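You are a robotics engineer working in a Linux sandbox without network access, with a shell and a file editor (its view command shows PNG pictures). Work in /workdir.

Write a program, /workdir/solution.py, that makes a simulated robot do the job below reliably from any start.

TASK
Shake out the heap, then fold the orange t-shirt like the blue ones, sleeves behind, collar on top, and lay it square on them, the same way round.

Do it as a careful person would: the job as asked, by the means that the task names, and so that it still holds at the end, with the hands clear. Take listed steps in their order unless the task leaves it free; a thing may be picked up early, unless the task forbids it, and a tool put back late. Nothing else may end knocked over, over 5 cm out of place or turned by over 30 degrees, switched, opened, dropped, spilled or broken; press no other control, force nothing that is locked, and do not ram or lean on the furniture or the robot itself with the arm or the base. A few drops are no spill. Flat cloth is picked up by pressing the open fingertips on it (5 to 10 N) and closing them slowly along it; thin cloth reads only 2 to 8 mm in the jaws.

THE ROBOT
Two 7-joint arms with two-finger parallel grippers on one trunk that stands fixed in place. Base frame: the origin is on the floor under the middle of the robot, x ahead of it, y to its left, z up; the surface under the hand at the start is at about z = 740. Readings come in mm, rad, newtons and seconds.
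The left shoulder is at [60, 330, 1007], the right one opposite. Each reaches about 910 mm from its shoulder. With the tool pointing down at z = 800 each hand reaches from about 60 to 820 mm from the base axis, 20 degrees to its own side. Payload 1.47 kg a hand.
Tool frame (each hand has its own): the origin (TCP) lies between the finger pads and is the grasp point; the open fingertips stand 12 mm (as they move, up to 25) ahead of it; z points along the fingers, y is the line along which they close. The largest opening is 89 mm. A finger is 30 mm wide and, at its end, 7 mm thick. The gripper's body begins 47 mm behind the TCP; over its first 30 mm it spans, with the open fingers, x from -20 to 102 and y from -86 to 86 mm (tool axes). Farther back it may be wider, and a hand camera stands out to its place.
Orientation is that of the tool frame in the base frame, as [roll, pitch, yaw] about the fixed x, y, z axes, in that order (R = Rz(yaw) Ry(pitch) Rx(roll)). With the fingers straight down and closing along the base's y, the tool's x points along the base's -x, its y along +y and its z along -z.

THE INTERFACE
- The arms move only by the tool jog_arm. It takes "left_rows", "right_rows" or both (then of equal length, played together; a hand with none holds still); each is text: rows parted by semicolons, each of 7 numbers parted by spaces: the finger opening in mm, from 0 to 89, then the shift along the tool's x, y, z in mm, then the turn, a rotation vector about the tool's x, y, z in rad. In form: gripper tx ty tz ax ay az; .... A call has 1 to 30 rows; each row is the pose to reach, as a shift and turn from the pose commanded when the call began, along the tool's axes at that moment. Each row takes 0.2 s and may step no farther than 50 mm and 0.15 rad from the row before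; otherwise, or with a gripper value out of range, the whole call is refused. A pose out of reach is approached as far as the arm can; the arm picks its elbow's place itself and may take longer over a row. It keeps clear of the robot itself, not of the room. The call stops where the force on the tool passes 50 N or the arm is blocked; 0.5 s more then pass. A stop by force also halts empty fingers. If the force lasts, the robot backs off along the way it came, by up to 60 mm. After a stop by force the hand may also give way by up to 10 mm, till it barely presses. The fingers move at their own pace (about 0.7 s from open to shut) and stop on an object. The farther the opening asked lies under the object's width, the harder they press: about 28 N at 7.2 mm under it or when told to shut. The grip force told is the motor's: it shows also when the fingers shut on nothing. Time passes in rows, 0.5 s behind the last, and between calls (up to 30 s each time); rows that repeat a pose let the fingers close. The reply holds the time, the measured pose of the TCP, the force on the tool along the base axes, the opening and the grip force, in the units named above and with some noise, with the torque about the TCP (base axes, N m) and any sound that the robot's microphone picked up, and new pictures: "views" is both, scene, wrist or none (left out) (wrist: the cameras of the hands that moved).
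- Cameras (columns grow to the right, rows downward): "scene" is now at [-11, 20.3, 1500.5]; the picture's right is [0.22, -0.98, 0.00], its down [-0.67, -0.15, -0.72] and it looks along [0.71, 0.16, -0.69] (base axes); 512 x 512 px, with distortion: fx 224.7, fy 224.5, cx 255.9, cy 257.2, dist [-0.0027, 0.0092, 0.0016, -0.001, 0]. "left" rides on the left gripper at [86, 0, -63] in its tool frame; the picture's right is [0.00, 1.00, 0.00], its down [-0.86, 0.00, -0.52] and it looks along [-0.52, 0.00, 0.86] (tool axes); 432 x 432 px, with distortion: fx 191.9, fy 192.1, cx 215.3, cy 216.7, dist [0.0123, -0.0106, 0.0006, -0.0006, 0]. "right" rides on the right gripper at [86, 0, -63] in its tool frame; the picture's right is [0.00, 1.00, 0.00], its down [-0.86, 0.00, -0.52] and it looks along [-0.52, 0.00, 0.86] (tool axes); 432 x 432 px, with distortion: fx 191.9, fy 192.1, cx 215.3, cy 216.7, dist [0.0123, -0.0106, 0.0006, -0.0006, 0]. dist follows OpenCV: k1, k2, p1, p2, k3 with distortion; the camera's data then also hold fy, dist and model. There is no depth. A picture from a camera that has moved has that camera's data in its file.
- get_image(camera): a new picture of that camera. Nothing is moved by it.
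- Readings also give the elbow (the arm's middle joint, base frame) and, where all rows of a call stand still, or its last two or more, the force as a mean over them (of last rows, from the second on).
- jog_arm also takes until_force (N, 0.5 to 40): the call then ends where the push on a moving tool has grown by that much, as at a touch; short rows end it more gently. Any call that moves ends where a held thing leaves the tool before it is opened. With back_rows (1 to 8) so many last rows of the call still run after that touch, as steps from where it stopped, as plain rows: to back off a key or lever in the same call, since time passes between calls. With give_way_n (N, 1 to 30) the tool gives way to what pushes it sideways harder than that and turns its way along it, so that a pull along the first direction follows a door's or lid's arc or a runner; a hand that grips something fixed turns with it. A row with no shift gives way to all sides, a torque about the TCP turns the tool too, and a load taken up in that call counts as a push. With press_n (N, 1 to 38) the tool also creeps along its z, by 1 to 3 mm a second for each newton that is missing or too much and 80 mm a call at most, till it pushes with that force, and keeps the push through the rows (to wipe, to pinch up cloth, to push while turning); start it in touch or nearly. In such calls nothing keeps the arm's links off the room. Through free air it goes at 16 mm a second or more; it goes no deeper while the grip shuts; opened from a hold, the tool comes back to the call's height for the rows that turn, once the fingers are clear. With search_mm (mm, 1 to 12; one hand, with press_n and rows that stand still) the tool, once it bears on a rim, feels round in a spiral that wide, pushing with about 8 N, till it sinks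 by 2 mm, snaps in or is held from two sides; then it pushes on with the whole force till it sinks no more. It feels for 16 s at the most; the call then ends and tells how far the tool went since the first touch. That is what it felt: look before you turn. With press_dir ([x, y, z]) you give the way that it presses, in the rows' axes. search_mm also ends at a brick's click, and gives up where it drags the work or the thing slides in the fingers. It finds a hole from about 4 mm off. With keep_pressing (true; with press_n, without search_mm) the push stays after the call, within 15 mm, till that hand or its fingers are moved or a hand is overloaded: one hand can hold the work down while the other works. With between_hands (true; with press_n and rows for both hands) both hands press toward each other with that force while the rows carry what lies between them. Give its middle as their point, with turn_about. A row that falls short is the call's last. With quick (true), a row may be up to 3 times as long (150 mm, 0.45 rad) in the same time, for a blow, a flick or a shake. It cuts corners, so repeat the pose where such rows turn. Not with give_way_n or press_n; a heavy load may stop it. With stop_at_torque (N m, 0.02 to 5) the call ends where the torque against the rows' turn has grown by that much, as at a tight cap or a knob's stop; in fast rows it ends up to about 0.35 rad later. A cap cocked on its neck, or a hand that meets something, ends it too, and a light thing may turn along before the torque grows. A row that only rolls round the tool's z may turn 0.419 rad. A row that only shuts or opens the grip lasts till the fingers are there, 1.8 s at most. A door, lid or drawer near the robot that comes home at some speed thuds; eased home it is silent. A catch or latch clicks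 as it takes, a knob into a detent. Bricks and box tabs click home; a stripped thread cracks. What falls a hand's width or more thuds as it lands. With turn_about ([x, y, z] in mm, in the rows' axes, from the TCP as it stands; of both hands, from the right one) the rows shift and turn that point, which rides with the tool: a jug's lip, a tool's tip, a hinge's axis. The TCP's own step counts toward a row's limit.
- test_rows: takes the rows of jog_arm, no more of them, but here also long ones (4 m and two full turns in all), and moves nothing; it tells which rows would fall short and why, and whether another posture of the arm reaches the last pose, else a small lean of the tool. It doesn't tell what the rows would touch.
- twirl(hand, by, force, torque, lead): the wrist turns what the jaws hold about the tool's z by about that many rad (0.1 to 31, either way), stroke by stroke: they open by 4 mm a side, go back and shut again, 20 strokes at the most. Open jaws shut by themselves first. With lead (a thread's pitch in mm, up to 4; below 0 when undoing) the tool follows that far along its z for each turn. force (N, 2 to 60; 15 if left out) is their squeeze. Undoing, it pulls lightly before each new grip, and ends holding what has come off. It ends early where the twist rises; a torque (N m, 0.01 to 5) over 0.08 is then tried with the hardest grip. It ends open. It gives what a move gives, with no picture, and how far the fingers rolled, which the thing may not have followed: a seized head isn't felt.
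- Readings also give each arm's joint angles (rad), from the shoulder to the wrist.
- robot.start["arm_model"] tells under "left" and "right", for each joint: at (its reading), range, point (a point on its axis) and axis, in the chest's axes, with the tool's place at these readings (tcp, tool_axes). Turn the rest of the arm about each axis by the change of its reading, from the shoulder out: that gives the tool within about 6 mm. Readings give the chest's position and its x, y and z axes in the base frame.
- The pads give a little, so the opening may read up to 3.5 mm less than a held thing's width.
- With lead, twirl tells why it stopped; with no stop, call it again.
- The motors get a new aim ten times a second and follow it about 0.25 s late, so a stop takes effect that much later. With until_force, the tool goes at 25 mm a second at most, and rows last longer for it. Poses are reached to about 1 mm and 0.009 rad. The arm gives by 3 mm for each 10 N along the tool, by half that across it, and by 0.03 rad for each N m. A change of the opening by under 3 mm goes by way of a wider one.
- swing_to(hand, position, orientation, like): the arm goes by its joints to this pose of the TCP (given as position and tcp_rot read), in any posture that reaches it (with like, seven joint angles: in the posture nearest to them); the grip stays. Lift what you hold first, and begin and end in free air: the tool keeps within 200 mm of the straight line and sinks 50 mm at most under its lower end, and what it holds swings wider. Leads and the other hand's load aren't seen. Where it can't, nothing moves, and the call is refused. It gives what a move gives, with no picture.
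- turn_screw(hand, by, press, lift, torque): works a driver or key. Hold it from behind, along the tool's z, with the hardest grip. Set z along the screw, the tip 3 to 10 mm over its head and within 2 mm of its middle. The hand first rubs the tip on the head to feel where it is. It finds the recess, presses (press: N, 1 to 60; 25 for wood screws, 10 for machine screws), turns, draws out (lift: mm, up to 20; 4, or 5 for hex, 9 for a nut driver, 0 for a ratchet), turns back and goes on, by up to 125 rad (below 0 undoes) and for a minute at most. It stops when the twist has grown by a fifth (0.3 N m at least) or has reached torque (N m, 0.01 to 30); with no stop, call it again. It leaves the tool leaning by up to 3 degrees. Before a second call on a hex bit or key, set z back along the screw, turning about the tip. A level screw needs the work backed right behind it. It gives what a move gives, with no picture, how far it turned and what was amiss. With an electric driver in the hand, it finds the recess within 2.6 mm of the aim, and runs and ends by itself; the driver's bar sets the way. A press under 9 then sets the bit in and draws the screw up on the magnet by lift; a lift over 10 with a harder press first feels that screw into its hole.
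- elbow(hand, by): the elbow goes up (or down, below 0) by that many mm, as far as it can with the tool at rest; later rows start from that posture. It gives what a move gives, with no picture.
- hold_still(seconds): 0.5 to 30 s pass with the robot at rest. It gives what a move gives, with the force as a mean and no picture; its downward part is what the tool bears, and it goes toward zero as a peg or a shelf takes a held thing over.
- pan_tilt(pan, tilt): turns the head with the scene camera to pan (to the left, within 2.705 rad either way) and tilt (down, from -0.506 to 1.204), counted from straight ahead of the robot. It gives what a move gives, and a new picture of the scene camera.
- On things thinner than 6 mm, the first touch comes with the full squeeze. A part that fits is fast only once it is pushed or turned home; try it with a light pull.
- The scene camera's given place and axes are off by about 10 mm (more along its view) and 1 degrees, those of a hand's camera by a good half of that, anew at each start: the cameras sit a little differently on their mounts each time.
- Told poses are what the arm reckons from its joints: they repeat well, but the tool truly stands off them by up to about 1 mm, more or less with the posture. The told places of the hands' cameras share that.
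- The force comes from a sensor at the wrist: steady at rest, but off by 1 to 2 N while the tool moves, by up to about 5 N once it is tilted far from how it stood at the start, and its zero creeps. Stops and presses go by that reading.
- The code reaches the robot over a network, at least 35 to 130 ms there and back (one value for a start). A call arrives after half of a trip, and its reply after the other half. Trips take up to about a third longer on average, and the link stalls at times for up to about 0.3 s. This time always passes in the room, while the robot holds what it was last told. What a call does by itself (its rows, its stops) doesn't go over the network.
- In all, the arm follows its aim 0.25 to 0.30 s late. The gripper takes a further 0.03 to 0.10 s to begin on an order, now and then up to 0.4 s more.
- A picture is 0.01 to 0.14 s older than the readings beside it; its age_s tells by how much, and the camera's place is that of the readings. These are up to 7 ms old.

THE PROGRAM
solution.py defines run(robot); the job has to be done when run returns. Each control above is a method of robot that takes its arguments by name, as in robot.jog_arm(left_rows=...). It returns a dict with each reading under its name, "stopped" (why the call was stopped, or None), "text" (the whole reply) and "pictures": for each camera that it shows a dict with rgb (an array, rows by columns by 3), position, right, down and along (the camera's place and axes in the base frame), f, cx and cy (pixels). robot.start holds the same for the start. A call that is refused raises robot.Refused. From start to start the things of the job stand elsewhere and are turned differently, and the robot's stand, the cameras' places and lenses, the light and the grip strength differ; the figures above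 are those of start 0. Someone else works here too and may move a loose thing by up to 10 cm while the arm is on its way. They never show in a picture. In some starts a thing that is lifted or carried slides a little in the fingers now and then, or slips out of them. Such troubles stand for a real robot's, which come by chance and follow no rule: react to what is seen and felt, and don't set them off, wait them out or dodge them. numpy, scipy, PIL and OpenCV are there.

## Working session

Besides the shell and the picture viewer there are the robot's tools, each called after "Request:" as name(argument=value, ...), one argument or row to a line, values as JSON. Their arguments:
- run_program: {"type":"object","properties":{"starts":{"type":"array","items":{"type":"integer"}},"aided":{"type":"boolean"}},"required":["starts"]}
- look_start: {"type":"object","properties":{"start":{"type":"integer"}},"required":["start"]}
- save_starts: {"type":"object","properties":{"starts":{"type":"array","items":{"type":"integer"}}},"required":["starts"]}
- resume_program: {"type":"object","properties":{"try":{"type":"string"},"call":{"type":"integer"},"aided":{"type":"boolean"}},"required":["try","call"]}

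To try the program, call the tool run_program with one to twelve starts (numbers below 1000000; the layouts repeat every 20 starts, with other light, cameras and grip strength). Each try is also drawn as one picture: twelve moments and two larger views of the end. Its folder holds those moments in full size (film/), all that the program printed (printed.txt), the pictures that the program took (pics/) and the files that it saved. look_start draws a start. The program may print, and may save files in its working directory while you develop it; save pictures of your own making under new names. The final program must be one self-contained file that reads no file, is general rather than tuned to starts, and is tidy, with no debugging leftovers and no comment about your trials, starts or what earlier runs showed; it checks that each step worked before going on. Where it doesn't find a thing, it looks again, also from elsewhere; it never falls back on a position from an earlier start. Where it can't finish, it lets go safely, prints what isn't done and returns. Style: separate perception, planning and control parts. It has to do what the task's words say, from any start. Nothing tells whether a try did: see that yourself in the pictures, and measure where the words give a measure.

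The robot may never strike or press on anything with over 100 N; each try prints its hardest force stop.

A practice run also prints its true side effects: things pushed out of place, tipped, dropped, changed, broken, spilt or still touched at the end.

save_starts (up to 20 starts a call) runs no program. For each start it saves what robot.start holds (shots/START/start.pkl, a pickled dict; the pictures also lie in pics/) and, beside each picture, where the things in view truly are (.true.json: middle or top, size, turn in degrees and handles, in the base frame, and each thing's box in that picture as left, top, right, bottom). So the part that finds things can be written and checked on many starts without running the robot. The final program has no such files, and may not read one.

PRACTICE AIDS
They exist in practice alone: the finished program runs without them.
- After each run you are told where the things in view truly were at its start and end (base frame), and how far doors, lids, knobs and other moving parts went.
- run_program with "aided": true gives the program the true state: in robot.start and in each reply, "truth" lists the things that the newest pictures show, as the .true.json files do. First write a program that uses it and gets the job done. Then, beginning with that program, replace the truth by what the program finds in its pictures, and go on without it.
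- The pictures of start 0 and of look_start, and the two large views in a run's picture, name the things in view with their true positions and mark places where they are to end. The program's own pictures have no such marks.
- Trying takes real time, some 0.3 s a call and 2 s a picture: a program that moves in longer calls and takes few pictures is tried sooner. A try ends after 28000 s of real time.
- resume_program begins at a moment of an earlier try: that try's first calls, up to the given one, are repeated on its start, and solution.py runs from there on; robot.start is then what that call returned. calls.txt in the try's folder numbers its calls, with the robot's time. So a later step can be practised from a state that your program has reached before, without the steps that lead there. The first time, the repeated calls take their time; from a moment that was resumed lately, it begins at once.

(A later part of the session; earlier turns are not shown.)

```bash
cd /workdir; wc -l src/*.py; ls dev; cat src/h_task.py
```

```text
   63 src/a_geom.py
  138 src/b_camera.py
  136 src/c_map.py
  149 src/d_lie.py
   87 src/d_pile.py
  167 src/e_control.py
  249 src/f_skills.py
  157 src/g_plan.py
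  333 src/h_task.py
 1479 total
cal
calib.py
carry.py
core.py
crease.py
crease2.py
e1.py
e10.py
e11.py
e12.py
e13.py
e14.py
e15.py
e16.py
e17.py
e2.py
e20.py
e21.py
e22.py
e23.py
e24.py
e25.py
e26.py
e27.py
e28.py
e29.py
e3.py
e30.py
e31.py
e32.py
e33.py
e4.py
e5.py
e6.py
e7.py
e8.py
e9.py
events.sh
fake.py
fake2.py
finals.py
folds.py
full.py
go.sh
grips.py
hang.py
hh.py
hooks.py
kin.py
lay.py
lays.py
lg.sh
lib0.py
lib1.py
mont.py
neck.py
notes.sh
piles.pkl
piles.py
raw.py
rec.py
rec2.py
res.sh
seq.py
spreads.py
sub.py
t_cal.py
topview.py
tp2.py
tpile.py
tv.py
v1.py
v2.py
v3.py
v4.py
# ---------------------------------------------------------------------------------------
# The job
# ---------------------------------------------------------------------------------------

PATIENCE = 1500                 # seconds after which no new attempt is begun
ATTEMPTS = 12


class Job:
    def __init__(self, robot):
        self.hands = Hands(robot)
        self.arms = self.hands.arms
        self.lane = 100.0           # the shirt is worked on along this y, clear of the pile
        self.heaps = 0
        self.pile_points = None
        self.pile = None            # the pile as last measured
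        self.home = None            # the pile's frame before it was turned
        self.on_pile = False

    # -- looking ------------------------------------------------------------------------

    def spot(self, colour):
        """The points of the pile's top shirt, as the head's camera sees them."""
        self.hands.park(*HANDS)
        for pan in (0.0, -0.5, 0.5):
            blob = colour_blob(self.hands.glance(pan), colour, TABLE_Z + 40)[2]
            if blob is not None:
                return MAP_XY[blob]
        raise Setback('the pile is nowhere to be seen')

    def measure_pile(self, colour):
        for height in (440, 520):
            middle = self.spot(colour).mean(0)
            pile = find_pile([self.hands.look(middle + [0, aside], height, 'right') for aside in (-90, 90)], colour)
            if pile:
                return pile
        raise Setback('no folded shirt shows on the pile')

    def survey(self, z=TABLE_Z + 4):
        """Find the shirt with the head's camera, then look at it from above."""
        self.hands.park(*HANDS)
        for pan in (0.0, -0.5, 0.5):
            scene = self.hands.glance(pan)
            top = TopView([scene], z)
            if top.area > 8000:
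                top = TopView([self.hands.look((top.points.min(0) + top.points.max(0)) / 2), scene], z)
                if top.area > 8000:
                    return top
        raise Setback('the shirt is nowhere to be seen')

    def can_pinch(self, hand, grasp):
        return can_pinch(hand, grasp, self.hands.table, self.pile_points)

    # -- shaking out --------------------------------------------------------------------

    def shake_and_trail(self, hand, low):
        """Shake the shirt by one point, then draw it out to the left with its lowest point trailing."""
        high = Goal((500, 0, TABLE_Z + 630), SIDE[hand] * np.pi)
        tip = self.arms.state[hand][:3]
        self.hands.carry({hand: [Goal(tip + [0, 0, 130]), high]}, step=80)
        dip = Goal(np.add(high.tip, [0, 0, -95]))
        self.hands.carry({hand: [dip, high, dip, high, dip] + [high] * 4}, step=100)
        self.hands.carry({hand: [Goal((500, 610 - low, TABLE_Z + low))]})

    def pinch_trailing_end(self, hand):
        rightward = np.array([0, -1.0])
        rough = shirt_in(self.hands.glance()).extreme(rightward)
        self.arms.move({hand: [Goal(at(rough - [40, 20], TABLE_Z + 190), SIDE[hand] * np.pi, 60, (0.25, 0))]},
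                       step=120)
        top = shirt_in(self.hands.view(hand))
        grasp = tip_grasp(top, top.extreme(rightward, rough, 120))
        if not self.can_pinch(hand, grasp):
            raise Setback('the end of the shirt is out of reach')
        self.hands.pinch({hand: grasp})

    def hang_heap(self, top):
        """Go from lowest point to lowest point, to two corners that are far apart."""
        hand, grasp = plan_heap_grasp(top, self.can_pinch, self.heaps)
        self.heaps += 1
        self.hands.pinch({hand: grasp})
        self.shake_and_trail(hand, 200 if hand == 'left' else 330)
        self.hands.open(*HANDS)
        self.hands.park(*HANDS)
        self.pinch_trailing_end('left')
        self.shake_and_trail('left', 250)
        self.pinch_trailing_end('right')
        span = Span(self.hands)
        span.width = 380
        span.go((470, self.lane + 40, 1150, 0), step=60)

    def hang_by_cuffs(self, grasps):
        self.hands.pinch(grasps)
        span = Span(self.hands)
        span.width = min(span.width - 30, 410)
        span.go((*span.middle[:2], TABLE_Z + 120, span.angle), (470, self.lane + 40, 1190, 0), step=60)

    def hang_by_hem(self, grasps):
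        """Lift the shirt by two corners; tells whether they are as far apart as those of a hem."""
        self.hands.pinch(grasps)
        span = Span(self.hands)
        span.width = min(span.width, 300) - 10
        span.go((*span.middle[:2], TABLE_Z + 200, span.angle), (500, self.lane, 1260, 0), step=60)
        return 305 < span.tighten(430, 45) < 395

    def shake_and_lay(self):
        span = Span(self.hands)
        span.tighten(580, 15)
        span.shake()
        y, end = self.lane + 40, np.interp(span.width, [500, 550], [750, 700])
        span.go((295, y, 1160, 0), (295, y, 1160, 0), (end - 90, y, 795, 0), (end, y, 780, 0))
        self.hands.open(*HANDS)

    def shake_by_hem(self):
        span = Span(self.hands)
        span.width = min(span.width, HEM_SPAN)
        span.shake()
        return span

    def change_hands(self, span):
        """Put the shirt down face up with its hem to the left, and take each corner with the other hand."""
        quarter, start, end = np.pi / 2, self.lane - 220, 100
        span.go((540, start, 1260, quarter), (540, start + 25, TABLE_Z + 330, quarter),
                (540, end, TABLE_Z + 22, quarter))
        corners = [self.arms.state[hand][:2].copy() for hand in HANDS]
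        self.hands.let_go({hand: np.array([0, 1.0]) for hand in HANDS})
        self.hands.open(*HANDS)
        top = shirt_in(self.hands.look((540, end - 40), 400))
        corners = [top.extreme(np.array([way, 1.0]), corner) for way, corner in zip((-1, 1), corners)]
        self.hands.park(*HANDS)
        return self.hang_by_hem(plan_hem_grasps(top, corners, -quarter, (np.pi, -np.pi)))

    def lay_face_down(self):
        """Lay the shirt out by its hem, which stays in the hands; returns its frame, or None."""
        hem = np.array([840, self.lane])
        span = self.shake_by_hem()
        face_up = shows_print(TopView([self.hands.glance()], TABLE_Z + 150))
        for _ in range(3):
            if face_up:
                if not self.change_hands(span):
                    break
                span = self.shake_by_hem()
            span.go(*[(350, self.lane, 1260, 0)] * 2)
            span.go((390, self.lane, 1200, 0), (770, self.lane, 830, 0), (*hem, 800, 0), step=110)
            top = shirt_in(self.hands.glance())
            (frame, fit), face_up = find_laid_out(top, hem), shows_print(top)
            if fit > 0.905 and shoulder_drop(top, frame) < 50 and not face_up:
                return frame
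            span.go((600, self.lane, 1050, 0), (500, self.lane, 1260, 0), step=60)
            if fit < 0.885:
                break
            span.shake()
        return None

    def spread(self):
        """Lift and lay the shirt by ever better corners, until it can be laid out by its hem."""
        kind = None
        for _ in range(6):
            top = self.survey()
            lies = [lie for lie in recognise(top) if lie.kind != kind]
            kind, grasps = plan_lift(top, lies, self.can_pinch)
            self.hands.park(*HANDS)
            if kind is None:
                self.hang_heap(top)
            elif kind == 'cuffs':
                self.hang_by_cuffs(grasps)
            elif not self.hang_by_hem(grasps):
                kind = None
            elif frame := self.lay_face_down():
                return frame
            self.shake_and_lay()
        raise Setback('the shirt does not shake out')

    # -- folding ------------------------------------------------------------------------

    def look_at_folds(self, frame, hand=None, z=TABLE_Z + 4):
        return shirt_in(self.hands.look(frame.world((0, 120)), 380, hand), z)

    def fold_in_half(self, frame):
        half = Span(self.hands).width / 2
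        self.hands.turn_over({hand: (at(frame.world((SIDE[hand] * half, 20)), TABLE_Z + 18),
                                     self.arms.state[hand][3] + frame.angle) for hand in HANDS}, tilt=0.24)
        self.hands.let_go({hand: -frame.v for hand in HANDS}, opening=18)
        self.hands.open(*HANDS)
        top = self.look_at_folds(frame)
        frame, length = find_half_folded(top, frame)
        if abs(length - HEM[1] / 2) > 22:
            raise Setback('the fold in half is askew')
        return frame, top

    def fold_side(self, hand, frame, top, wanted):
        """Turn a side over by its sleeve, see where its crease is, and draw that in to its place."""
        side = SIDE[hand]
        grasp = plan_side_grasp(top, frame, side)
        self.hands.park(OTHER[hand])
        u, v = frame.local(self.hands.pinch({hand: grasp})[hand])
        over = frame.world((2 * side * CREASE - u, v + 2 * SLANT * (abs(u) - CREASE)))
        self.hands.turn_over({hand: (at(over, TABLE_Z + 34), self.arms.state[hand][3] + 2 * side * SLANT)},
                             rise=0.35, tilt=0)
        crease = find_crease(shirt_in(self.hands.glance(), TABLE_Z + 14), frame, side)
        end = over + grasp.inward * plan_draw_in(crease, wanted)
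        self.hands.carry({hand: [Goal(at(end, TABLE_Z + 28), lean=-grasp.inward * 0.5)]}, step=20)
        self.hands.let_go({hand: grasp.inward}, opening=18)
        self.hands.open(hand)

    def fold(self, frame):
        frame, top = self.fold_in_half(frame)
        self.fold_side('left', frame, top, CREASE)
        top = self.look_at_folds(frame, 'right', TABLE_Z + 12)
        excess = (find_crease(top, frame, SIDE['left']) or CREASE) - CREASE
        self.fold_side('right', frame, top, CREASE - 0.6 * excess)
        return frame

    # -- stacking -----------------------------------------------------------------------

    def turn_pile(self, target):
        self.hands.park('left')
        self.hands.push('right', plan_push(self.pile, target))
        self.pile = self.pile._replace(frame=target)

    def bring_pile_within_reach(self):
        for _ in range(3):
            self.pile = self.measure_pile(is_blue)
            target = plan_pile_turn(self.pile)
            if target is None:
                return
            self.home = self.home or self.pile.frame
            self.turn_pile(target)
        raise Setback('the pile is out of reach')

    def turn_pile_back(self):
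        for _ in range(3):
            if self.home is None or abs(wrap(self.home.angle - self.pile.frame.angle)) < 0.17:
                return
            self.turn_pile(self.home)
            self.pile = self.pile._replace(frame=self.measure_pile(is_orange if self.on_pile else is_blue).frame)
        raise Setback('the pile does not turn')

    def pick_up(self, top, packet):
        """Hang the packet by both ends of its fold; returns how far apart the hands hold it."""
        grasps = plan_packet_grasps(top, packet)
        left, right = (grasps[hand].edge for hand in HANDS)
        fold, apart = Frame((left + right) / 2, packet.frame.angle), distance(left, right) - 6
        self.hands.park(*HANDS)
        self.hands.pinch(grasps)
        held = packet.length - PACKET_GRIP
        stations = [(-PACKET_GRIP - back, TABLE_Z + up, 0)
                    for back, up in ((10, 40), (90, 150), (170, held), (190, held + 75))]
        self.hands.carry(plan_packet_way(fold, apart, stations, self.hands.table), step=35)
        return apart

    def lay_on_pile(self, packet, apart):
        """Lay the hanging packet on the pile, collar first, which turns it face up."""
        def way(*stations):
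            stations = [(v, self.pile.top + up, lean) for v, up, lean in stations]
            return plan_packet_way(self.pile.frame, apart, stations, self.hands.table)

        half, hang = packet.length / 2, packet.length - 4
        self.on_pile = True
        hanging = way((half + 15, hang + 30, 0), (half + OVERSHOOT, hang + 25, 0),
                      (half + OVERSHOOT, hang - 30, 0), (half - 30, hang - 45, 0))
        self.hands.carry(offset_swing(hanging, self.pile.frame), step=30)
        self.hands.carry(way((half - 0.5 * hang, 0.58 * hang, 0), (PACKET_GRIP + 19 - half, 45, 0.2), (PACKET_GRIP - 6 - half, 24, 0.28)), step=25)
        self.hands.let_go({hand: -self.pile.frame.v for hand in HANDS}, opening=30, slide=40)
        self.hands.open(*HANDS)

    def stack(self, frame):
        self.bring_pile_within_reach()
        top = self.look_at_folds(frame, z=TABLE_Z + 12)
        packet = find_packet(top, frame.angle)
        if max(abs(packet.width - self.pile.width), abs(packet.length - self.pile.length)) > 35 or packet.fill < 0.88:
            raise Setback('the folds are askew')
        self.lay_on_pile(packet, self.pick_up(top, packet))
        fault = find_fault(self.measure_pile(is_orange), self.pile)
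        if fault:
            raise Setback(f'the shirt {fault}')
        if has_moved(self.pile, self.hands.look(self.pile.frame.origin, 440, 'right')):
            raise Setback('the pile has moved from under the shirt')

    # -- beginning and ending an attempt ------------------------------------------------

    def put_down(self):
        """Lower whatever is still held onto the table, and let go of it."""
        held = [hand for hand in HANDS if self.hands.holds(hand) and self.arms.tip(hand)[2] > TABLE_Z + 130]
        free = [hand for hand in HANDS if hand not in held]
        self.hands.open(*free)
        if held:
            self.hands.park(*free)
            shift = (550, self.lane) - np.mean([self.arms.state[hand][:2] for hand in held], 0)
            self.arms.move({hand: [Goal(at(self.arms.state[hand][:2] + shift, z))
                                   for z in (self.arms.state[hand][2], TABLE_Z + 100)] for hand in held})
            self.hands.open(*held)

    def fetch_from_pile(self):
        middle = self.survey(self.pile.top).deepest()
        hand = 'left' if middle[1] > 0 else 'right'
        self.hands.park(OTHER[hand])
        self.hands.pinch_from_above(hand, middle)
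        self.hands.carry({hand: [Goal(at(middle, TABLE_Z + 550))]})
        self.put_down()
        self.on_pile = False

    def attempt(self):
        if self.hands.table is None:
            self.hands.calibrate()
        if self.on_pile:
            self.fetch_from_pile()
        self.pile_points = self.spot(is_blue)
        self.lane = max(100.0, self.pile_points[:, 1].max() + 300)
        self.stack(self.fold(self.spread()))

    def succeeds(self, step):
        try:
            step()
        except (Setback, self.hands.robot.Refused, ValueError) as setback:
            print(f'Setback: {setback}.')
            self.put_down()
            return False
        return True


def run(robot):
    job = Job(robot)
    try:
        done = any(job.succeeds(job.attempt) for _ in range(ATTEMPTS) if job.arms.readings['time_s'] < PATIENCE)
    except Breakdown as breakdown:
        print(f'Breakdown: {breakdown}.')
        job.put_down()
        done = False
    if not done:
        print('Not done: the orange t-shirt does not lie neatly folded on the pile.')
    if not job.succeeds(job.turn_pile_back):
        print('Not done: the pile may not be turned back to how it stood.')
    job.hands.park(*HANDS)
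```

```bash
cd /workdir; cat src/g_plan.py
```

```text
# ---------------------------------------------------------------------------------------
# Planning
# ---------------------------------------------------------------------------------------

HEM_GRIP = 16                   # a hem is held this far in from its corners
HEM_SPAN = 315
CREASE = 108                    # the turned-over sides end this far from the middle line
SLANT = 0.05                    # and close in by this angle towards the collar
SIDE_GRIP = 135                 # a side is turned over by its edge this far below the neck
PACKET_INSET = 28               # the folded shirt is held this far in from the ends of its fold
PACKET_GRIP = 28                # so much of that fold goes into the jaws
PACKET_YAW = {'left': 0.5 * np.pi, 'right': -1.5 * np.pi}
PACKET_LEAN = {'left': -0.5, 'right': 0.2}
SWING = 90                      # the hanging shirt's end swings this far for each rad that the hands roll
OVERSHOOT = 55                  # the hanging shirt is carried this far past the pile's collar
REACH = 900                     # from a shoulder to the fingertips
PUSH_AT = 50                    # pushed on its side this far from its middle towards the collar,
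PIVOT = 155                     # the pile turns about a point this far from it the other way
TAPER = 0.07                    # the pile's sides close in towards its collar


def yaw_near(way, wanted):
    """The yaw nearest to `wanted` at which the jaws close along `way`."""
    yaw = heading(way) - np.pi / 2
    return yaw + np.pi * np.round((wanted - yaw) / np.pi)


def tip_grasp(top, tip, depth=22):
    """A pinch at a point that stands out from the cloth."""
    inward = unit(top.points[distance(top.points, tip) < 55].mean(0) - tip)
    return Grasp(tip, inward, depth, 5)


def can_pinch(hand, grasp, table, pile_points):
    x, y = grasp.edge - grasp.inward * 25
    return (table[0] + 5 < x and table[2] < y < table[3] and distance(pile_points, (x, y)).min() > 35
            and level_lean(hand, at(grasp.edge, TABLE_Z), grasp.inward) is not None)


def plan_heap_grasp(top, can_pinch, skip):
    """The hand and pinch for the heap's most outstanding tip, passing over `skip` of them."""
    tips = top.outline[np.argsort(-distance(top.outline, top.points.mean(0)))]
    choices = []
    while len(tips):
        grasp = tip_grasp(top, tips[0])
        choices += [(hand, grasp) for hand in HANDS if can_pinch(hand, grasp)][:1]
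        tips = tips[distance(tips, tips[0]) > 50]
    if not choices:
        raise Setback('the shirt is out of reach')
    return choices[skip % len(choices)]


def left_first(points, facing=0.0):
    return sorted(points, key=lambda point: -point @ perp(direction(facing)))


def plan_cuff_grasps(top, cuffs):
    return {hand: tip_grasp(top, cuff) for hand, cuff in zip(HANDS, left_first(cuffs))}


def plan_hem_grasps(top, corners, facing=0.0, yaws=(0.5 * np.pi, -1.2 * np.pi)):
    """Pinches just inside both corners of the hem, for a span that faces that way."""
    left, right = left_first(corners, facing)
    along = unit(left - right)
    inward = perp(along) * np.sign(perp(along) @ (top.points.mean(0) - left))
    return {hand: Grasp(corner - SIDE[hand] * along * HEM_GRIP, inward,
                        yaw=yaw_near(inward, yaw), least=ONE_LAYER)
            for hand, corner, yaw in zip(HANDS, (left, right), yaws)}


def plan_lift(top, lies, can_pinch):
    """The kind of the first pair of corners that both hands can pinch, and those pinches."""
    for kind, corners in lies:
        grasps = {'hem': plan_hem_grasps, 'cuffs': plan_cuff_grasps}[kind](top, corners)
        if all(can_pinch(hand, grasp) for hand, grasp in grasps.items()):
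            return kind, grasps
    return None, None


def plan_side_grasp(top, frame, side):
    """The pinch on a sleeve that takes the whole side of the half-folded shirt with it."""
    edge = top.edge(frame.world((side * 200, SIDE_GRIP)), side * frame.u, span=90)
    if edge is None:
        raise Setback('a side of the shirt is not where it should be')
    return Grasp(edge, -side * frame.u, 22, 4)


def plan_draw_in(crease, wanted):
    """How far to draw a turned-over side inward, given that its crease rolls out again once let go."""
    slack = 0 if crease is None else crease - CREASE
    return 2 * np.clip(12 + 1.5 * slack + CREASE - wanted, 0, 28)


def plan_packet_grasps(top, packet):
    """Pinches through all layers at both ends of the packet's fold."""
    frame = packet.frame
    u, v = frame.local(top.points).T
    right, left = np.percentile(u[v > packet.length - 50], [0.5, 99.5])
    return {hand: Grasp(frame.world((end - SIDE[hand] * PACKET_INSET, packet.length)), -frame.v, PACKET_GRIP,
                        thickness=8, yaw=PACKET_YAW[hand] + frame.angle, lean=frame.u * PACKET_LEAN[hand],
                        dip=0.34, least=3.5)
            for hand, end in zip(HANDS, (left, right))}


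def plan_packet_way(frame, apart, stations, table):
    """Goals for the hands that hold the packet's fold; each station has v, z and a lean along v.

    The hands lean apart, but the right one leans inward rather than over the table's edge.
    """
    def goal(hand, v, z, lean):
        xy = frame.world((SIDE[hand] * apart / 2, v))
        sideways = -0.45 if hand == 'left' else np.interp(xy[1] - table[2], [140, 230], [-0.3, 0.35])
        return Goal(at(xy, z), PACKET_YAW[hand] + frame.angle, None, frame.v * lean + frame.u * sideways)

    return {hand: [goal(hand, *station) for station in stations] for hand in HANDS}


def offset_swing(way, frame):
    """Shift a way against the sideways swing that leaning hands give to the hanging packet's end."""
    twist = np.mean([[lean_of(tool_rotation(hand, np.r_[goal.tip, goal.yaw, goal.lean])) @ frame.u - PACKET_LEAN[hand]
                      for goal in goals] for hand, goals in way.items()], 0)
    return {hand: [goal._replace(tip=goal.tip - at(frame.u * SWING * angle, 0)) for goal, angle in zip(goals, twist)]
            for hand, goals in way.items()}


def turned(frame, angle):
    """Where the pile's frame gets to when it is pushed round by an angle."""
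    return Frame(frame.world((0, -PIVOT)) + direction(frame.angle + angle) * PIVOT, frame.angle + angle)


def plan_pile_turn(pile):
    """The frame to which the pile has to turn for the left hand to reach over its collar, or None."""
    def need(frame):
        over = frame.world((pile.width / 2 - PACKET_INSET, pile.length / 2 + OVERSHOOT))
        return distance(at(over, pile.top + pile.length - 15), SHOULDERS['left'])

    if need(pile.frame) < REACH:
        return None
    frames = [turned(pile.frame, angle) for angle in np.arange(0.1, 1.0, 0.02)]
    return next((frame for frame in frames if need(frame) < REACH - 15), frames[-1])


def plan_push(pile, target):
    """The way of the right hand's open fingers that pushes the pile round into the `target` frame."""
    angle = wrap(target.angle - pile.frame.angle)
    side = -np.sign(angle)
    drift = target.origin - turned(pile.frame, angle).origin
    way = []
    for share, gap in [(0, 19)] + [(share, 0) for share in np.linspace(0, 1, 5)] + [(1, 19)]:
        frame = turned(pile.frame, share * angle)
        xy = frame.world((side * (pile.width / 2 + 15 + gap), PUSH_AT)) + share * drift
        yaw, lean = frame.angle - side * TAPER - np.pi / 2, -frame.u * (0.3 if side > 0 else 0)
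        tilt = tool_rotation('right', np.r_[xy, TABLE_Z, yaw, lean]).as_matrix()[2, :2]
        way.append(Goal(at(xy, TABLE_Z - 4 + abs(tilt) @ [15, 40]), yaw, 65, lean))
    return way
```

```bash
cd /workdir; cat src/e_control.py src/f_skills.py
```

```text
# ---------------------------------------------------------------------------------------
# Control: the arms
# ---------------------------------------------------------------------------------------

TIP = 25.0                      # the shut fingertips stand this far ahead of the TCP
WRIST_TO_TIP = 271.6
SHOULDERS = {hand: np.array([60.0, 330.0 * SIDE[hand], 1007.0]) for hand in HANDS}
DOWNWARD = Rotation.from_matrix(np.diag([-1.0, 1.0, -1.0]))

Goal = namedtuple('Goal', 'tip yaw grip lean', defaults=(None,) * 4)
Goal.__doc__ = """Where the fingertips go; `lean` is the way and angle that they point off straight down.

What is left out stays as it is, but a new place without a lean means an upright hand.
"""


def pointing(lean):
    angle = np.linalg.norm(lean)
    return np.r_[np.asarray(lean) * np.sinc(angle / np.pi), -np.cos(angle)]


def stretch(hand, tip, axis):
    """How far the arm is stretched with the tool along `axis`, as a share of its reach."""
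    wrist = np.asarray(tip) - WRIST_TO_TIP * axis - SHOULDERS[hand]
    along = wrist @ axis
    return np.hypot(np.linalg.norm(wrist - along * axis) - 76, along) / 632


def tool_rotation(hand, state):
    """The tool's turn for (x, y, z, yaw, lean x, lean y), leaning outward as reach needs."""
    wanted = Rotation.from_rotvec([state[5], -state[4], 0]) * Rotation.from_euler('z', state[3]) * DOWNWARD
    axis = wanted.apply([0, 0, 1.0])
    if stretch(hand, state[:3], axis) < 1:
        return wanted
    hinge = at(-perp(unit(state[:2] - SHOULDERS[hand][:2])), 0)
    angles = np.arange(0, 1.7, 0.01)[:, None]
    axes = (axis * np.cos(angles) + np.cross(hinge, axis) * np.sin(angles)
            + hinge * (hinge @ axis) * (1 - np.cos(angles)))
    needs = np.array([stretch(hand, state[:3], leant) for leant in axes])
    least = np.argmax(needs < 1) if needs.min() < 1 else needs.argmin()
    return Rotation.from_rotvec(hinge * angles[least]) * wanted


def lean_of(rotation):
    axis = rotation.apply([0, 0, 1.0])
    return unit(axis[:2]) * np.arccos(np.clip(-axis[2], -1, 1))


class Arms:
    """Moves both hands along lists of goals and keeps the latest readings."""

    def __init__(self, robot):
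        self.robot, self.readings = robot, dict(robot.start)
        self.grip = {hand: round(self.width(hand)) if self.width(hand) > 20 else 0 for hand in HANDS}
        self.state, self.rotation = {}, {}
        for hand in HANDS:
            self.adopt(hand, SIDE[hand] * (self.readings[hand + '_joint angles'][6] + 2.6))

    def width(self, hand):
        return self.readings[hand + '_width']

    def force(self, hand):
        return np.array(self.readings[hand + '_ft_force'])

    def turn(self, hand):
        return Rotation.from_euler('xyz', self.readings[hand + '_tcp_rot'])

    def tip(self, hand):
        return np.array(self.readings[hand + '_position']) + self.turn(hand).apply([0, 0, TIP])

    def adopt(self, hand, yaw_near):
        """Take the measured pose as the commanded one."""
        rotation = self.rotation[hand] = self.turn(hand)
        lean = lean_of(rotation)
        yaw = heading((Rotation.from_rotvec([-lean[1], lean[0], 0]) * rotation).apply([-1.0, 0, 0]))
        self.state[hand] = np.r_[self.tip(hand), yaw_near + wrap(yaw - yaw_near), lean]

    def aim(self, hand, state, goal):
        """The state that a goal leads to."""
        state = state.copy()
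        if goal.tip is not None:
            state[:3], state[4:] = goal.tip, 0
        if goal.yaw is not None:
            state[3] = goal.yaw
        if goal.lean is not None:
            state[4:] = goal.lean
        return state

    def path(self, goals, step, turn):
        """Rows of (state, rotation, grip) for each hand, played together."""
        state, rotation, grip = dict(self.state), dict(self.rotation), dict(self.grip)
        rows = {hand: [] for hand in goals}
        for leg in range(max(map(len, goals.values()))):
            ends, turns, cost = {}, {}, 1e-9
            for hand, way in goals.items():
                goal = way[min(leg, len(way) - 1)]
                ends[hand] = self.aim(hand, state[hand], goal)
                grip[hand] = grip[hand] if goal.grip is None else goal.grip
                length = distance(ends[hand][:3], state[hand][:3])
                keys = Rotation.concatenate([rotation[hand]] + [
                    tool_rotation(hand, between) for between in np.linspace(state[hand], ends[hand], 9)[1:]])
                turns[hand] = Slerp(np.linspace(0, 1, 9), keys)
                cost = np.maximum(cost, (keys[:-1].inv() * keys[1:]).magnitude() / turn)
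                cost = np.maximum(cost, length / 8 / step)
            total = np.r_[0, np.cumsum(cost)]
            count = max(1, int(np.ceil(total[-1] - 1e-4)))
            for share in np.interp(np.arange(1, count + 1) / count * total[-1], total, np.linspace(0, 1, 9)):
                for hand in goals:
                    rotation[hand] = turns[hand](share)
                    rows[hand].append((state[hand] + (ends[hand] - state[hand]) * share, rotation[hand], grip[hand]))
            state = ends
        return rows

    def row_text(self, hand, rows):
        back = self.rotation[hand].inv()
        start = self.state[hand][:3] - self.rotation[hand].apply([0, 0, TIP])
        numbers = [[grip, *back.apply(state[:3] - rotation.apply([0, 0, TIP]) - start),
                    *(back * rotation).as_rotvec()] for state, rotation, grip in rows]
        return '; '.join(' '.join(f'{n:.4f}' for n in row) for row in numbers)

    def is_off(self, hand):
        return (distance(self.state[hand][:3], self.tip(hand)) > 6
                or (self.rotation[hand].inv() * self.turn(hand)).magnitude() > 0.04)

    def move(self, goals, step=45.0, **options):
        """Follow the goals of each hand at `step` mm a row; tells whether all were reached."""
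        if step > 45:
            options['quick'] = True
        rows = self.path(goals, step, 0.36 if step > 45 else 0.125)
        for first in range(0, len(next(iter(rows.values()))), 30):
            part = {hand: way[first:first + 30] for hand, way in rows.items()}
            texts = {hand + '_rows': self.row_text(hand, way) for hand, way in part.items()}
            self.readings.update(self.robot.jog_arm(**texts, **options))
            stopped = self.readings['stopped']
            for hand, way in part.items():
                state, self.rotation[hand], self.grip[hand] = way[-1]
                self.state[hand] = state.copy()
                if 'press_n' in options:
                    give = 0.3 * abs(self.force(hand)[2]) * self.rotation[hand].apply([0, 0, 1.0])
                    self.state[hand][:3] = self.tip(hand) + give
            if not stopped and any(map(self.is_off, part)):
                self.readings.update(self.robot.hold_still(seconds=0.5))
            astray = [hand for hand in part if stopped or self.is_off(hand)]
            for hand in astray:
                self.adopt(hand, self.state[hand][3])
            if astray:
                return False
        return True

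    def reach(self, goals, step=45.0):
        """Move, and go for the last goals once more if they were missed in free air."""
        if not self.move(goals, step) and all(np.linalg.norm(self.force(hand)) < 8 for hand in goals):
            self.move({hand: way[-1:] for hand, way in goals.items()}, min(step, 45))
        return all(distance(self.tip(hand), way[-1].tip) < 15 for hand, way in goals.items())

    def swing(self, hand, goal, like):
        """Go by the joints to an upright pose, in the posture nearest to `like`."""
        rotation = Rotation.from_euler('z', goal.yaw) * DOWNWARD
        try:
            self.readings.update(self.robot.swing_to(
                hand=hand, position=(goal.tip - rotation.apply([0, 0, TIP])).tolist(),
                orientation=rotation.as_euler('xyz').tolist(), like=like))
        except self.robot.Refused:
            return
        self.adopt(hand, goal.yaw)


# ---------------------------------------------------------------------------------------
# Control: looking, pinching and letting go
# ---------------------------------------------------------------------------------------

EMPTY_JAWS = 0.55
ONE_LAYER = 1.45                # the jaws read less than this on a single layer of cloth
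PINCH_FORCE = 7
ELBOW_UP = [-0.2, -0.5, 0.0, 2.2, 0.0, 1.4, -0.2]
Grasp = namedtuple('Grasp', 'edge inward depth thickness yaw lean dip least',
                   defaults=(18, 3, None, None, 0.0, EMPTY_JAWS))
Grasp.__doc__ = """A pinch of the last `depth` mm of cloth at `edge`, closing along `inward`.

The outer finger dips by the angle `dip`, and the shut jaws have to read more than `least`.
"""


class Setback(Exception):
    """A step did not work, and the shirt has to be looked at afresh."""


class Breakdown(Exception):
    """The robot cannot go on."""


def shirt_in(view, z=TABLE_Z + 4):
    top = TopView([view], z)
    if top.area < 2000:
        raise Setback('the shirt is not in view')
    return top


def closing_yaw(hand, way):
    """The yaw near the middle of the wrist's range at which the jaws close along `way`."""
    yaw = heading(way) - np.pi / 2
    return yaw + np.pi * np.round((SIDE[hand] * (np.pi + 0.3) - yaw) / np.pi)


def level_lean(hand, tip, closing):
    """The least lean that reaches `tip` and keeps both fingertips at one height."""
    way = perp(closing)
    way *= np.sign(way @ (tip[:2] - SHOULDERS[hand][:2]))
    for angle in np.arange(0, 0.9, 0.02):
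        if stretch(hand, tip, pointing(way * angle)) < 0.99:
            return way * angle
    return None


class Hands:
    """The robot's basic skills with cloth."""

    def __init__(self, robot):
        self.robot, self.arms = robot, Arms(robot)
        self.fixes = {name: np.zeros(6) for name in HANDS + ('scene',)}
        self.table, self.pan = None, None

    def view(self, name):
        return View(name, self.robot.get_image(camera=name)['pictures'][name], self.fixes[name])

    def glance(self, pan=0.0):
        """A view of the table from the head."""
        if pan != self.pan:
            self.robot.pan_tilt(pan=pan, tilt=0.8)
            self.pan = pan
        return self.view('scene')

    def parked(self, hand):
        return Goal((400, 400 * SIDE[hand], 1050), np.pi * SIDE[hand], 40)

    def park(self, *hands):
        """Take hands out of the way, and bring arms that have wandered back to elbow-up."""
        hands = [hand for hand in hands if distance(self.arms.state[hand][:3], self.parked(hand).tip) > 5]
        if hands:
            self.arms.move({hand: [self.parked(hand)] for hand in hands}, step=120)
        for hand in hands:
            if np.abs(np.array(self.arms.readings[hand + '_joint angles']) - ELBOW_UP).max() > 0.7:
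                self.arms.swing(hand, self.parked(hand), ELBOW_UP)

    def calibrate(self):
        views = []
        for (x, y, z), yaw, lean in (((430, 350, 1060), 0.5, 0), ((400, 400, 900), 1, 0.1),
                                     ((430, 380, 920), 1.5, 0), ((520, 350, 1060), 1, 0.45)):
            self.arms.move({hand: [Goal((x, y * SIDE[hand], z), yaw * np.pi * SIDE[hand], 89, (lean, 0))]
                            for hand in HANDS}, step=120)
            views += [self.view(hand) for hand in HANDS]
        self.fixes, self.table = calibrate(views + [self.glance()])

    def look(self, centre, height=480, hand=None):
        """The table round `centre`, seen from `height` above it by a hand's camera."""
        hand = hand or ('left' if centre[1] > -40 else 'right')
        tip = (np.clip(centre[0] - 55 - 0.1 * height, 300, 600), centre[1], TABLE_Z + height - 112)
        self.park(*HANDS)
        self.arms.move({hand: [Goal(tip, np.pi * SIDE[hand], 89, (0.35, 0))]}, step=120)
        return self.view(hand)

    def holds(self, hand, least=EMPTY_JAWS):
        return self.arms.grip[hand] == 0 and least < self.arms.width(hand) < 30

    def carry(self, goals, step=45.0):
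        """Move hands that hold the cloth, and make sure that they still do."""
        self.arms.reach(goals, step)
        if not all(map(self.holds, goals)):
            raise Setback('the cloth slipped out of the fingers')

    def pinch(self, grasps):
        """Pinch until each hand has cloth, deeper after a miss; returns the points that are held."""
        held = {}
        for _ in range(3):
            for hand, edge in self.pinch_once(grasps).items():
                if self.holds(hand, grasps[hand].least):
                    held[hand] = edge + grasps[hand].inward * grasps[hand].depth
            grasps = {hand: grasp._replace(depth=grasp.depth + 8) for hand, grasp in grasps.items() if hand not in held}
            if not grasps:
                return held
            self.let_go({hand: -grasp.inward for hand, grasp in grasps.items()})
        raise Setback('the fingers did not get the cloth')

    def pinch_once(self, grasps, floor=TABLE_Z, margin=14):
        """Pinch up the cloth's edge, with the outer finger sweeping in along the bare table."""
        poses = {}
        for hand, grasp in grasps.items():
            lean = level_lean(hand, at(grasp.edge + grasp.inward * 10, floor), grasp.inward)
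            if lean is None:
                raise Setback('the cloth is out of reach')
            yaw = closing_yaw(hand, grasp.inward) if grasp.yaw is None else grasp.yaw
            poses[hand] = yaw, lean if grasp.lean is None else grasp.lean, grasp.depth + margin + 7

        def goal(hand, edge, height, shut=0.0):
            grasp, (yaw, lean, opening) = grasps[hand], poses[hand]
            sine = np.sin(np.linalg.norm(lean))
            opening *= 1 - shut
            xy = edge + grasp.inward * (grasp.depth - opening / 2) + unit(lean) * min(25 * sine, 10)
            step = opening / 2 * np.sin(grasp.dip)
            z = floor + 15 * sine + max(step + 1, grasp.thickness - step) + height
            return Goal(at(xy, z), yaw, opening, lean + grasp.inward * grasp.dip)

        if not self.arms.reach({hand: [goal(hand, grasp.edge, 56)] for hand, grasp in grasps.items()}, step=100):
            raise Setback('the hand could not get over the cloth')
        if any(self.arms.width(hand) < 10 for hand in grasps):
            raise Breakdown('the fingers do not open')
        edges = {}
        for hand, grasp in grasps.items():
            close_up = TopView([self.view(hand)], floor + grasp.thickness)
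            edges[hand] = close_up.edge(grasp.edge, -grasp.inward)
            if edges[hand] is None:
                raise Setback('the cloth is not where it was')
        self.arms.move({hand: [goal(hand, edges[hand], 16), goal(hand, edges[hand], 0)]
                        for hand, grasp in grasps.items()}, step=40)
        strokes = (0, 0, 0.04, 0.28, 0.52, 0.76, 0.92, 1)
        self.arms.move({hand: [goal(hand, edges[hand], 0, shut) for shut in strokes]
                        for hand, grasp in grasps.items()}, press_n=PINCH_FORCE)
        return edges

    def pinch_from_above(self, hand, xy):
        """Pinch up cloth that lies at an unknown height."""
        yaw = closing_yaw(hand, perp(xy - SHOULDERS[hand][:2]))
        self.arms.move({hand: [Goal(at(xy, TABLE_Z + 125), yaw, 50)]}, step=100)
        self.arms.move({hand: [Goal(at(xy, TABLE_Z))]}, step=6, until_force=4)
        lean = self.arms.state[hand][4:]
        self.arms.move({hand: [Goal(None, None, grip, lean) for grip in (50, 50, 40, 30, 20, 10, 0)]},
                       press_n=PINCH_FORCE)
        if not self.holds(hand):
            raise Setback('the fingers did not get the cloth')

    def push(self, hand, way):
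        """Come down beside a thing at the first goal, push it along the others and lift off."""
        def raised(goal, height):
            return goal._replace(tip=goal.tip + [0, 0, height])

        if self.arms.move({hand: [raised(way[0], 150), raised(way[0], 60)]}, step=100):
            self.arms.move({hand: way[:1]}, step=6, until_force=6)
        short = self.arms.state[hand][2] - way[0].tip[2]
        if short > 9:
            raise Setback('the hand could not get beside the pile')
        self.arms.move({hand: [raised(goal, short + 1) for goal in way[1:]]}, step=12)
        self.arms.move({hand: [raised(way[-1], 150)]})

    def let_go(self, away, opening=22, slide=30):
        """Open a little and draw each hand out level, which strokes the pinched edge flat."""
        goals = {}
        for hand, way in away.items():
            tip, lean = self.arms.state[hand][:3], self.arms.state[hand][4:]
            goals[hand] = [Goal(tip + at(way * along, up), None, opening, lean)
                           for along, up in ((2, 1), (4, 2), (slide / 2, 2), (slide, 3), (slide + 10, 45))]
        self.arms.move(goals, step=45)

    def turn_over(self, moves, rise=0.3, tilt=0.55):
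        """Carry pinched edges over in an arc; `moves` has each hand's end point and yaw."""
        goals = {}
        for hand, (end, yaw) in moves.items():
            start = self.arms.state[hand]
            chord = end - start[:3]
            goals[hand] = []
            for angle in np.linspace(0, np.pi, 6)[1:]:
                share = (1 - np.cos(angle)) / 2
                height = rise * np.linalg.norm(chord) * np.sin(angle) + 10 * (share < 1)
                lean = start[4:] * (1 - share) - unit(chord[:2]) * tilt * share
                goals[hand].append(Goal(start[:3] + chord * share + [0, 0, height],
                                        start[3] + (yaw - start[3]) * share, None, lean))
        self.carry(goals, step=35)

    def open(self, *hands):
        """Let go of whatever is held, and lift the hands off it."""
        goals = {}
        for hand in hands:
            tip, lean = self.arms.state[hand][:3], self.arms.state[hand][4:]
            goals[hand] = [Goal(grip=40)] * 2 + [Goal(at(tip, max(tip[2], TABLE_Z + 160)), lean=lean)]
        if goals:
            self.arms.move(goals, step=60)


class Span:
    """Both hands, holding the cloth between them."""

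    def __init__(self, hands):
        self.hands, self.arms = hands, hands.arms
        left, right = (self.arms.state[hand][:3] for hand in HANDS)
        self.middle, self.width = (left + right) / 2, distance(left[:2], right[:2])
        self.angle = heading(left - right) - np.pi / 2
        self.yaws = {hand: self.arms.state[hand][3] - self.angle for hand in HANDS}

    def goals(self, stations):
        """Each station has the (x, y, z) of the middle and the way that the span faces."""
        return {hand: [Goal(at((x, y) + perp(direction(angle)) * SIDE[hand] * self.width / 2, z),
                            SIDE[hand] * np.clip(SIDE[hand] * (self.yaws[hand] + angle), 0.2, 5.0))
                       for x, y, z, angle in stations] for hand in HANDS}

    def go(self, *stations, step=45.0):
        way = []
        for station in stations:
            legs = int(abs(station[3] - self.angle) / 0.4) + 1
            way += list(np.linspace(np.r_[self.middle, self.angle], station, legs + 1)[1:])
            self.middle, self.angle = np.array(station[:3], float), station[3]
        self.hands.carry(self.goals(way), step)

    def tighten(self, widest, slack):
        """Part the hands until the cloth is taut, then ease it by `slack`; returns the taut width."""
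        self.width = widest
        self.arms.move(self.goals([(*self.middle, self.angle)]), step=6, until_force=3)
        taut = distance(*(self.arms.tip(hand) for hand in HANDS))
        self.width = taut - slack
        self.go((*self.middle, self.angle))
        return taut

    def shake(self):
        high = (*self.middle, self.angle)
        low = (*(self.middle + [25, 0, -70]), self.angle)
        self.go(high, low, high, low, high, high, high, step=100)
```

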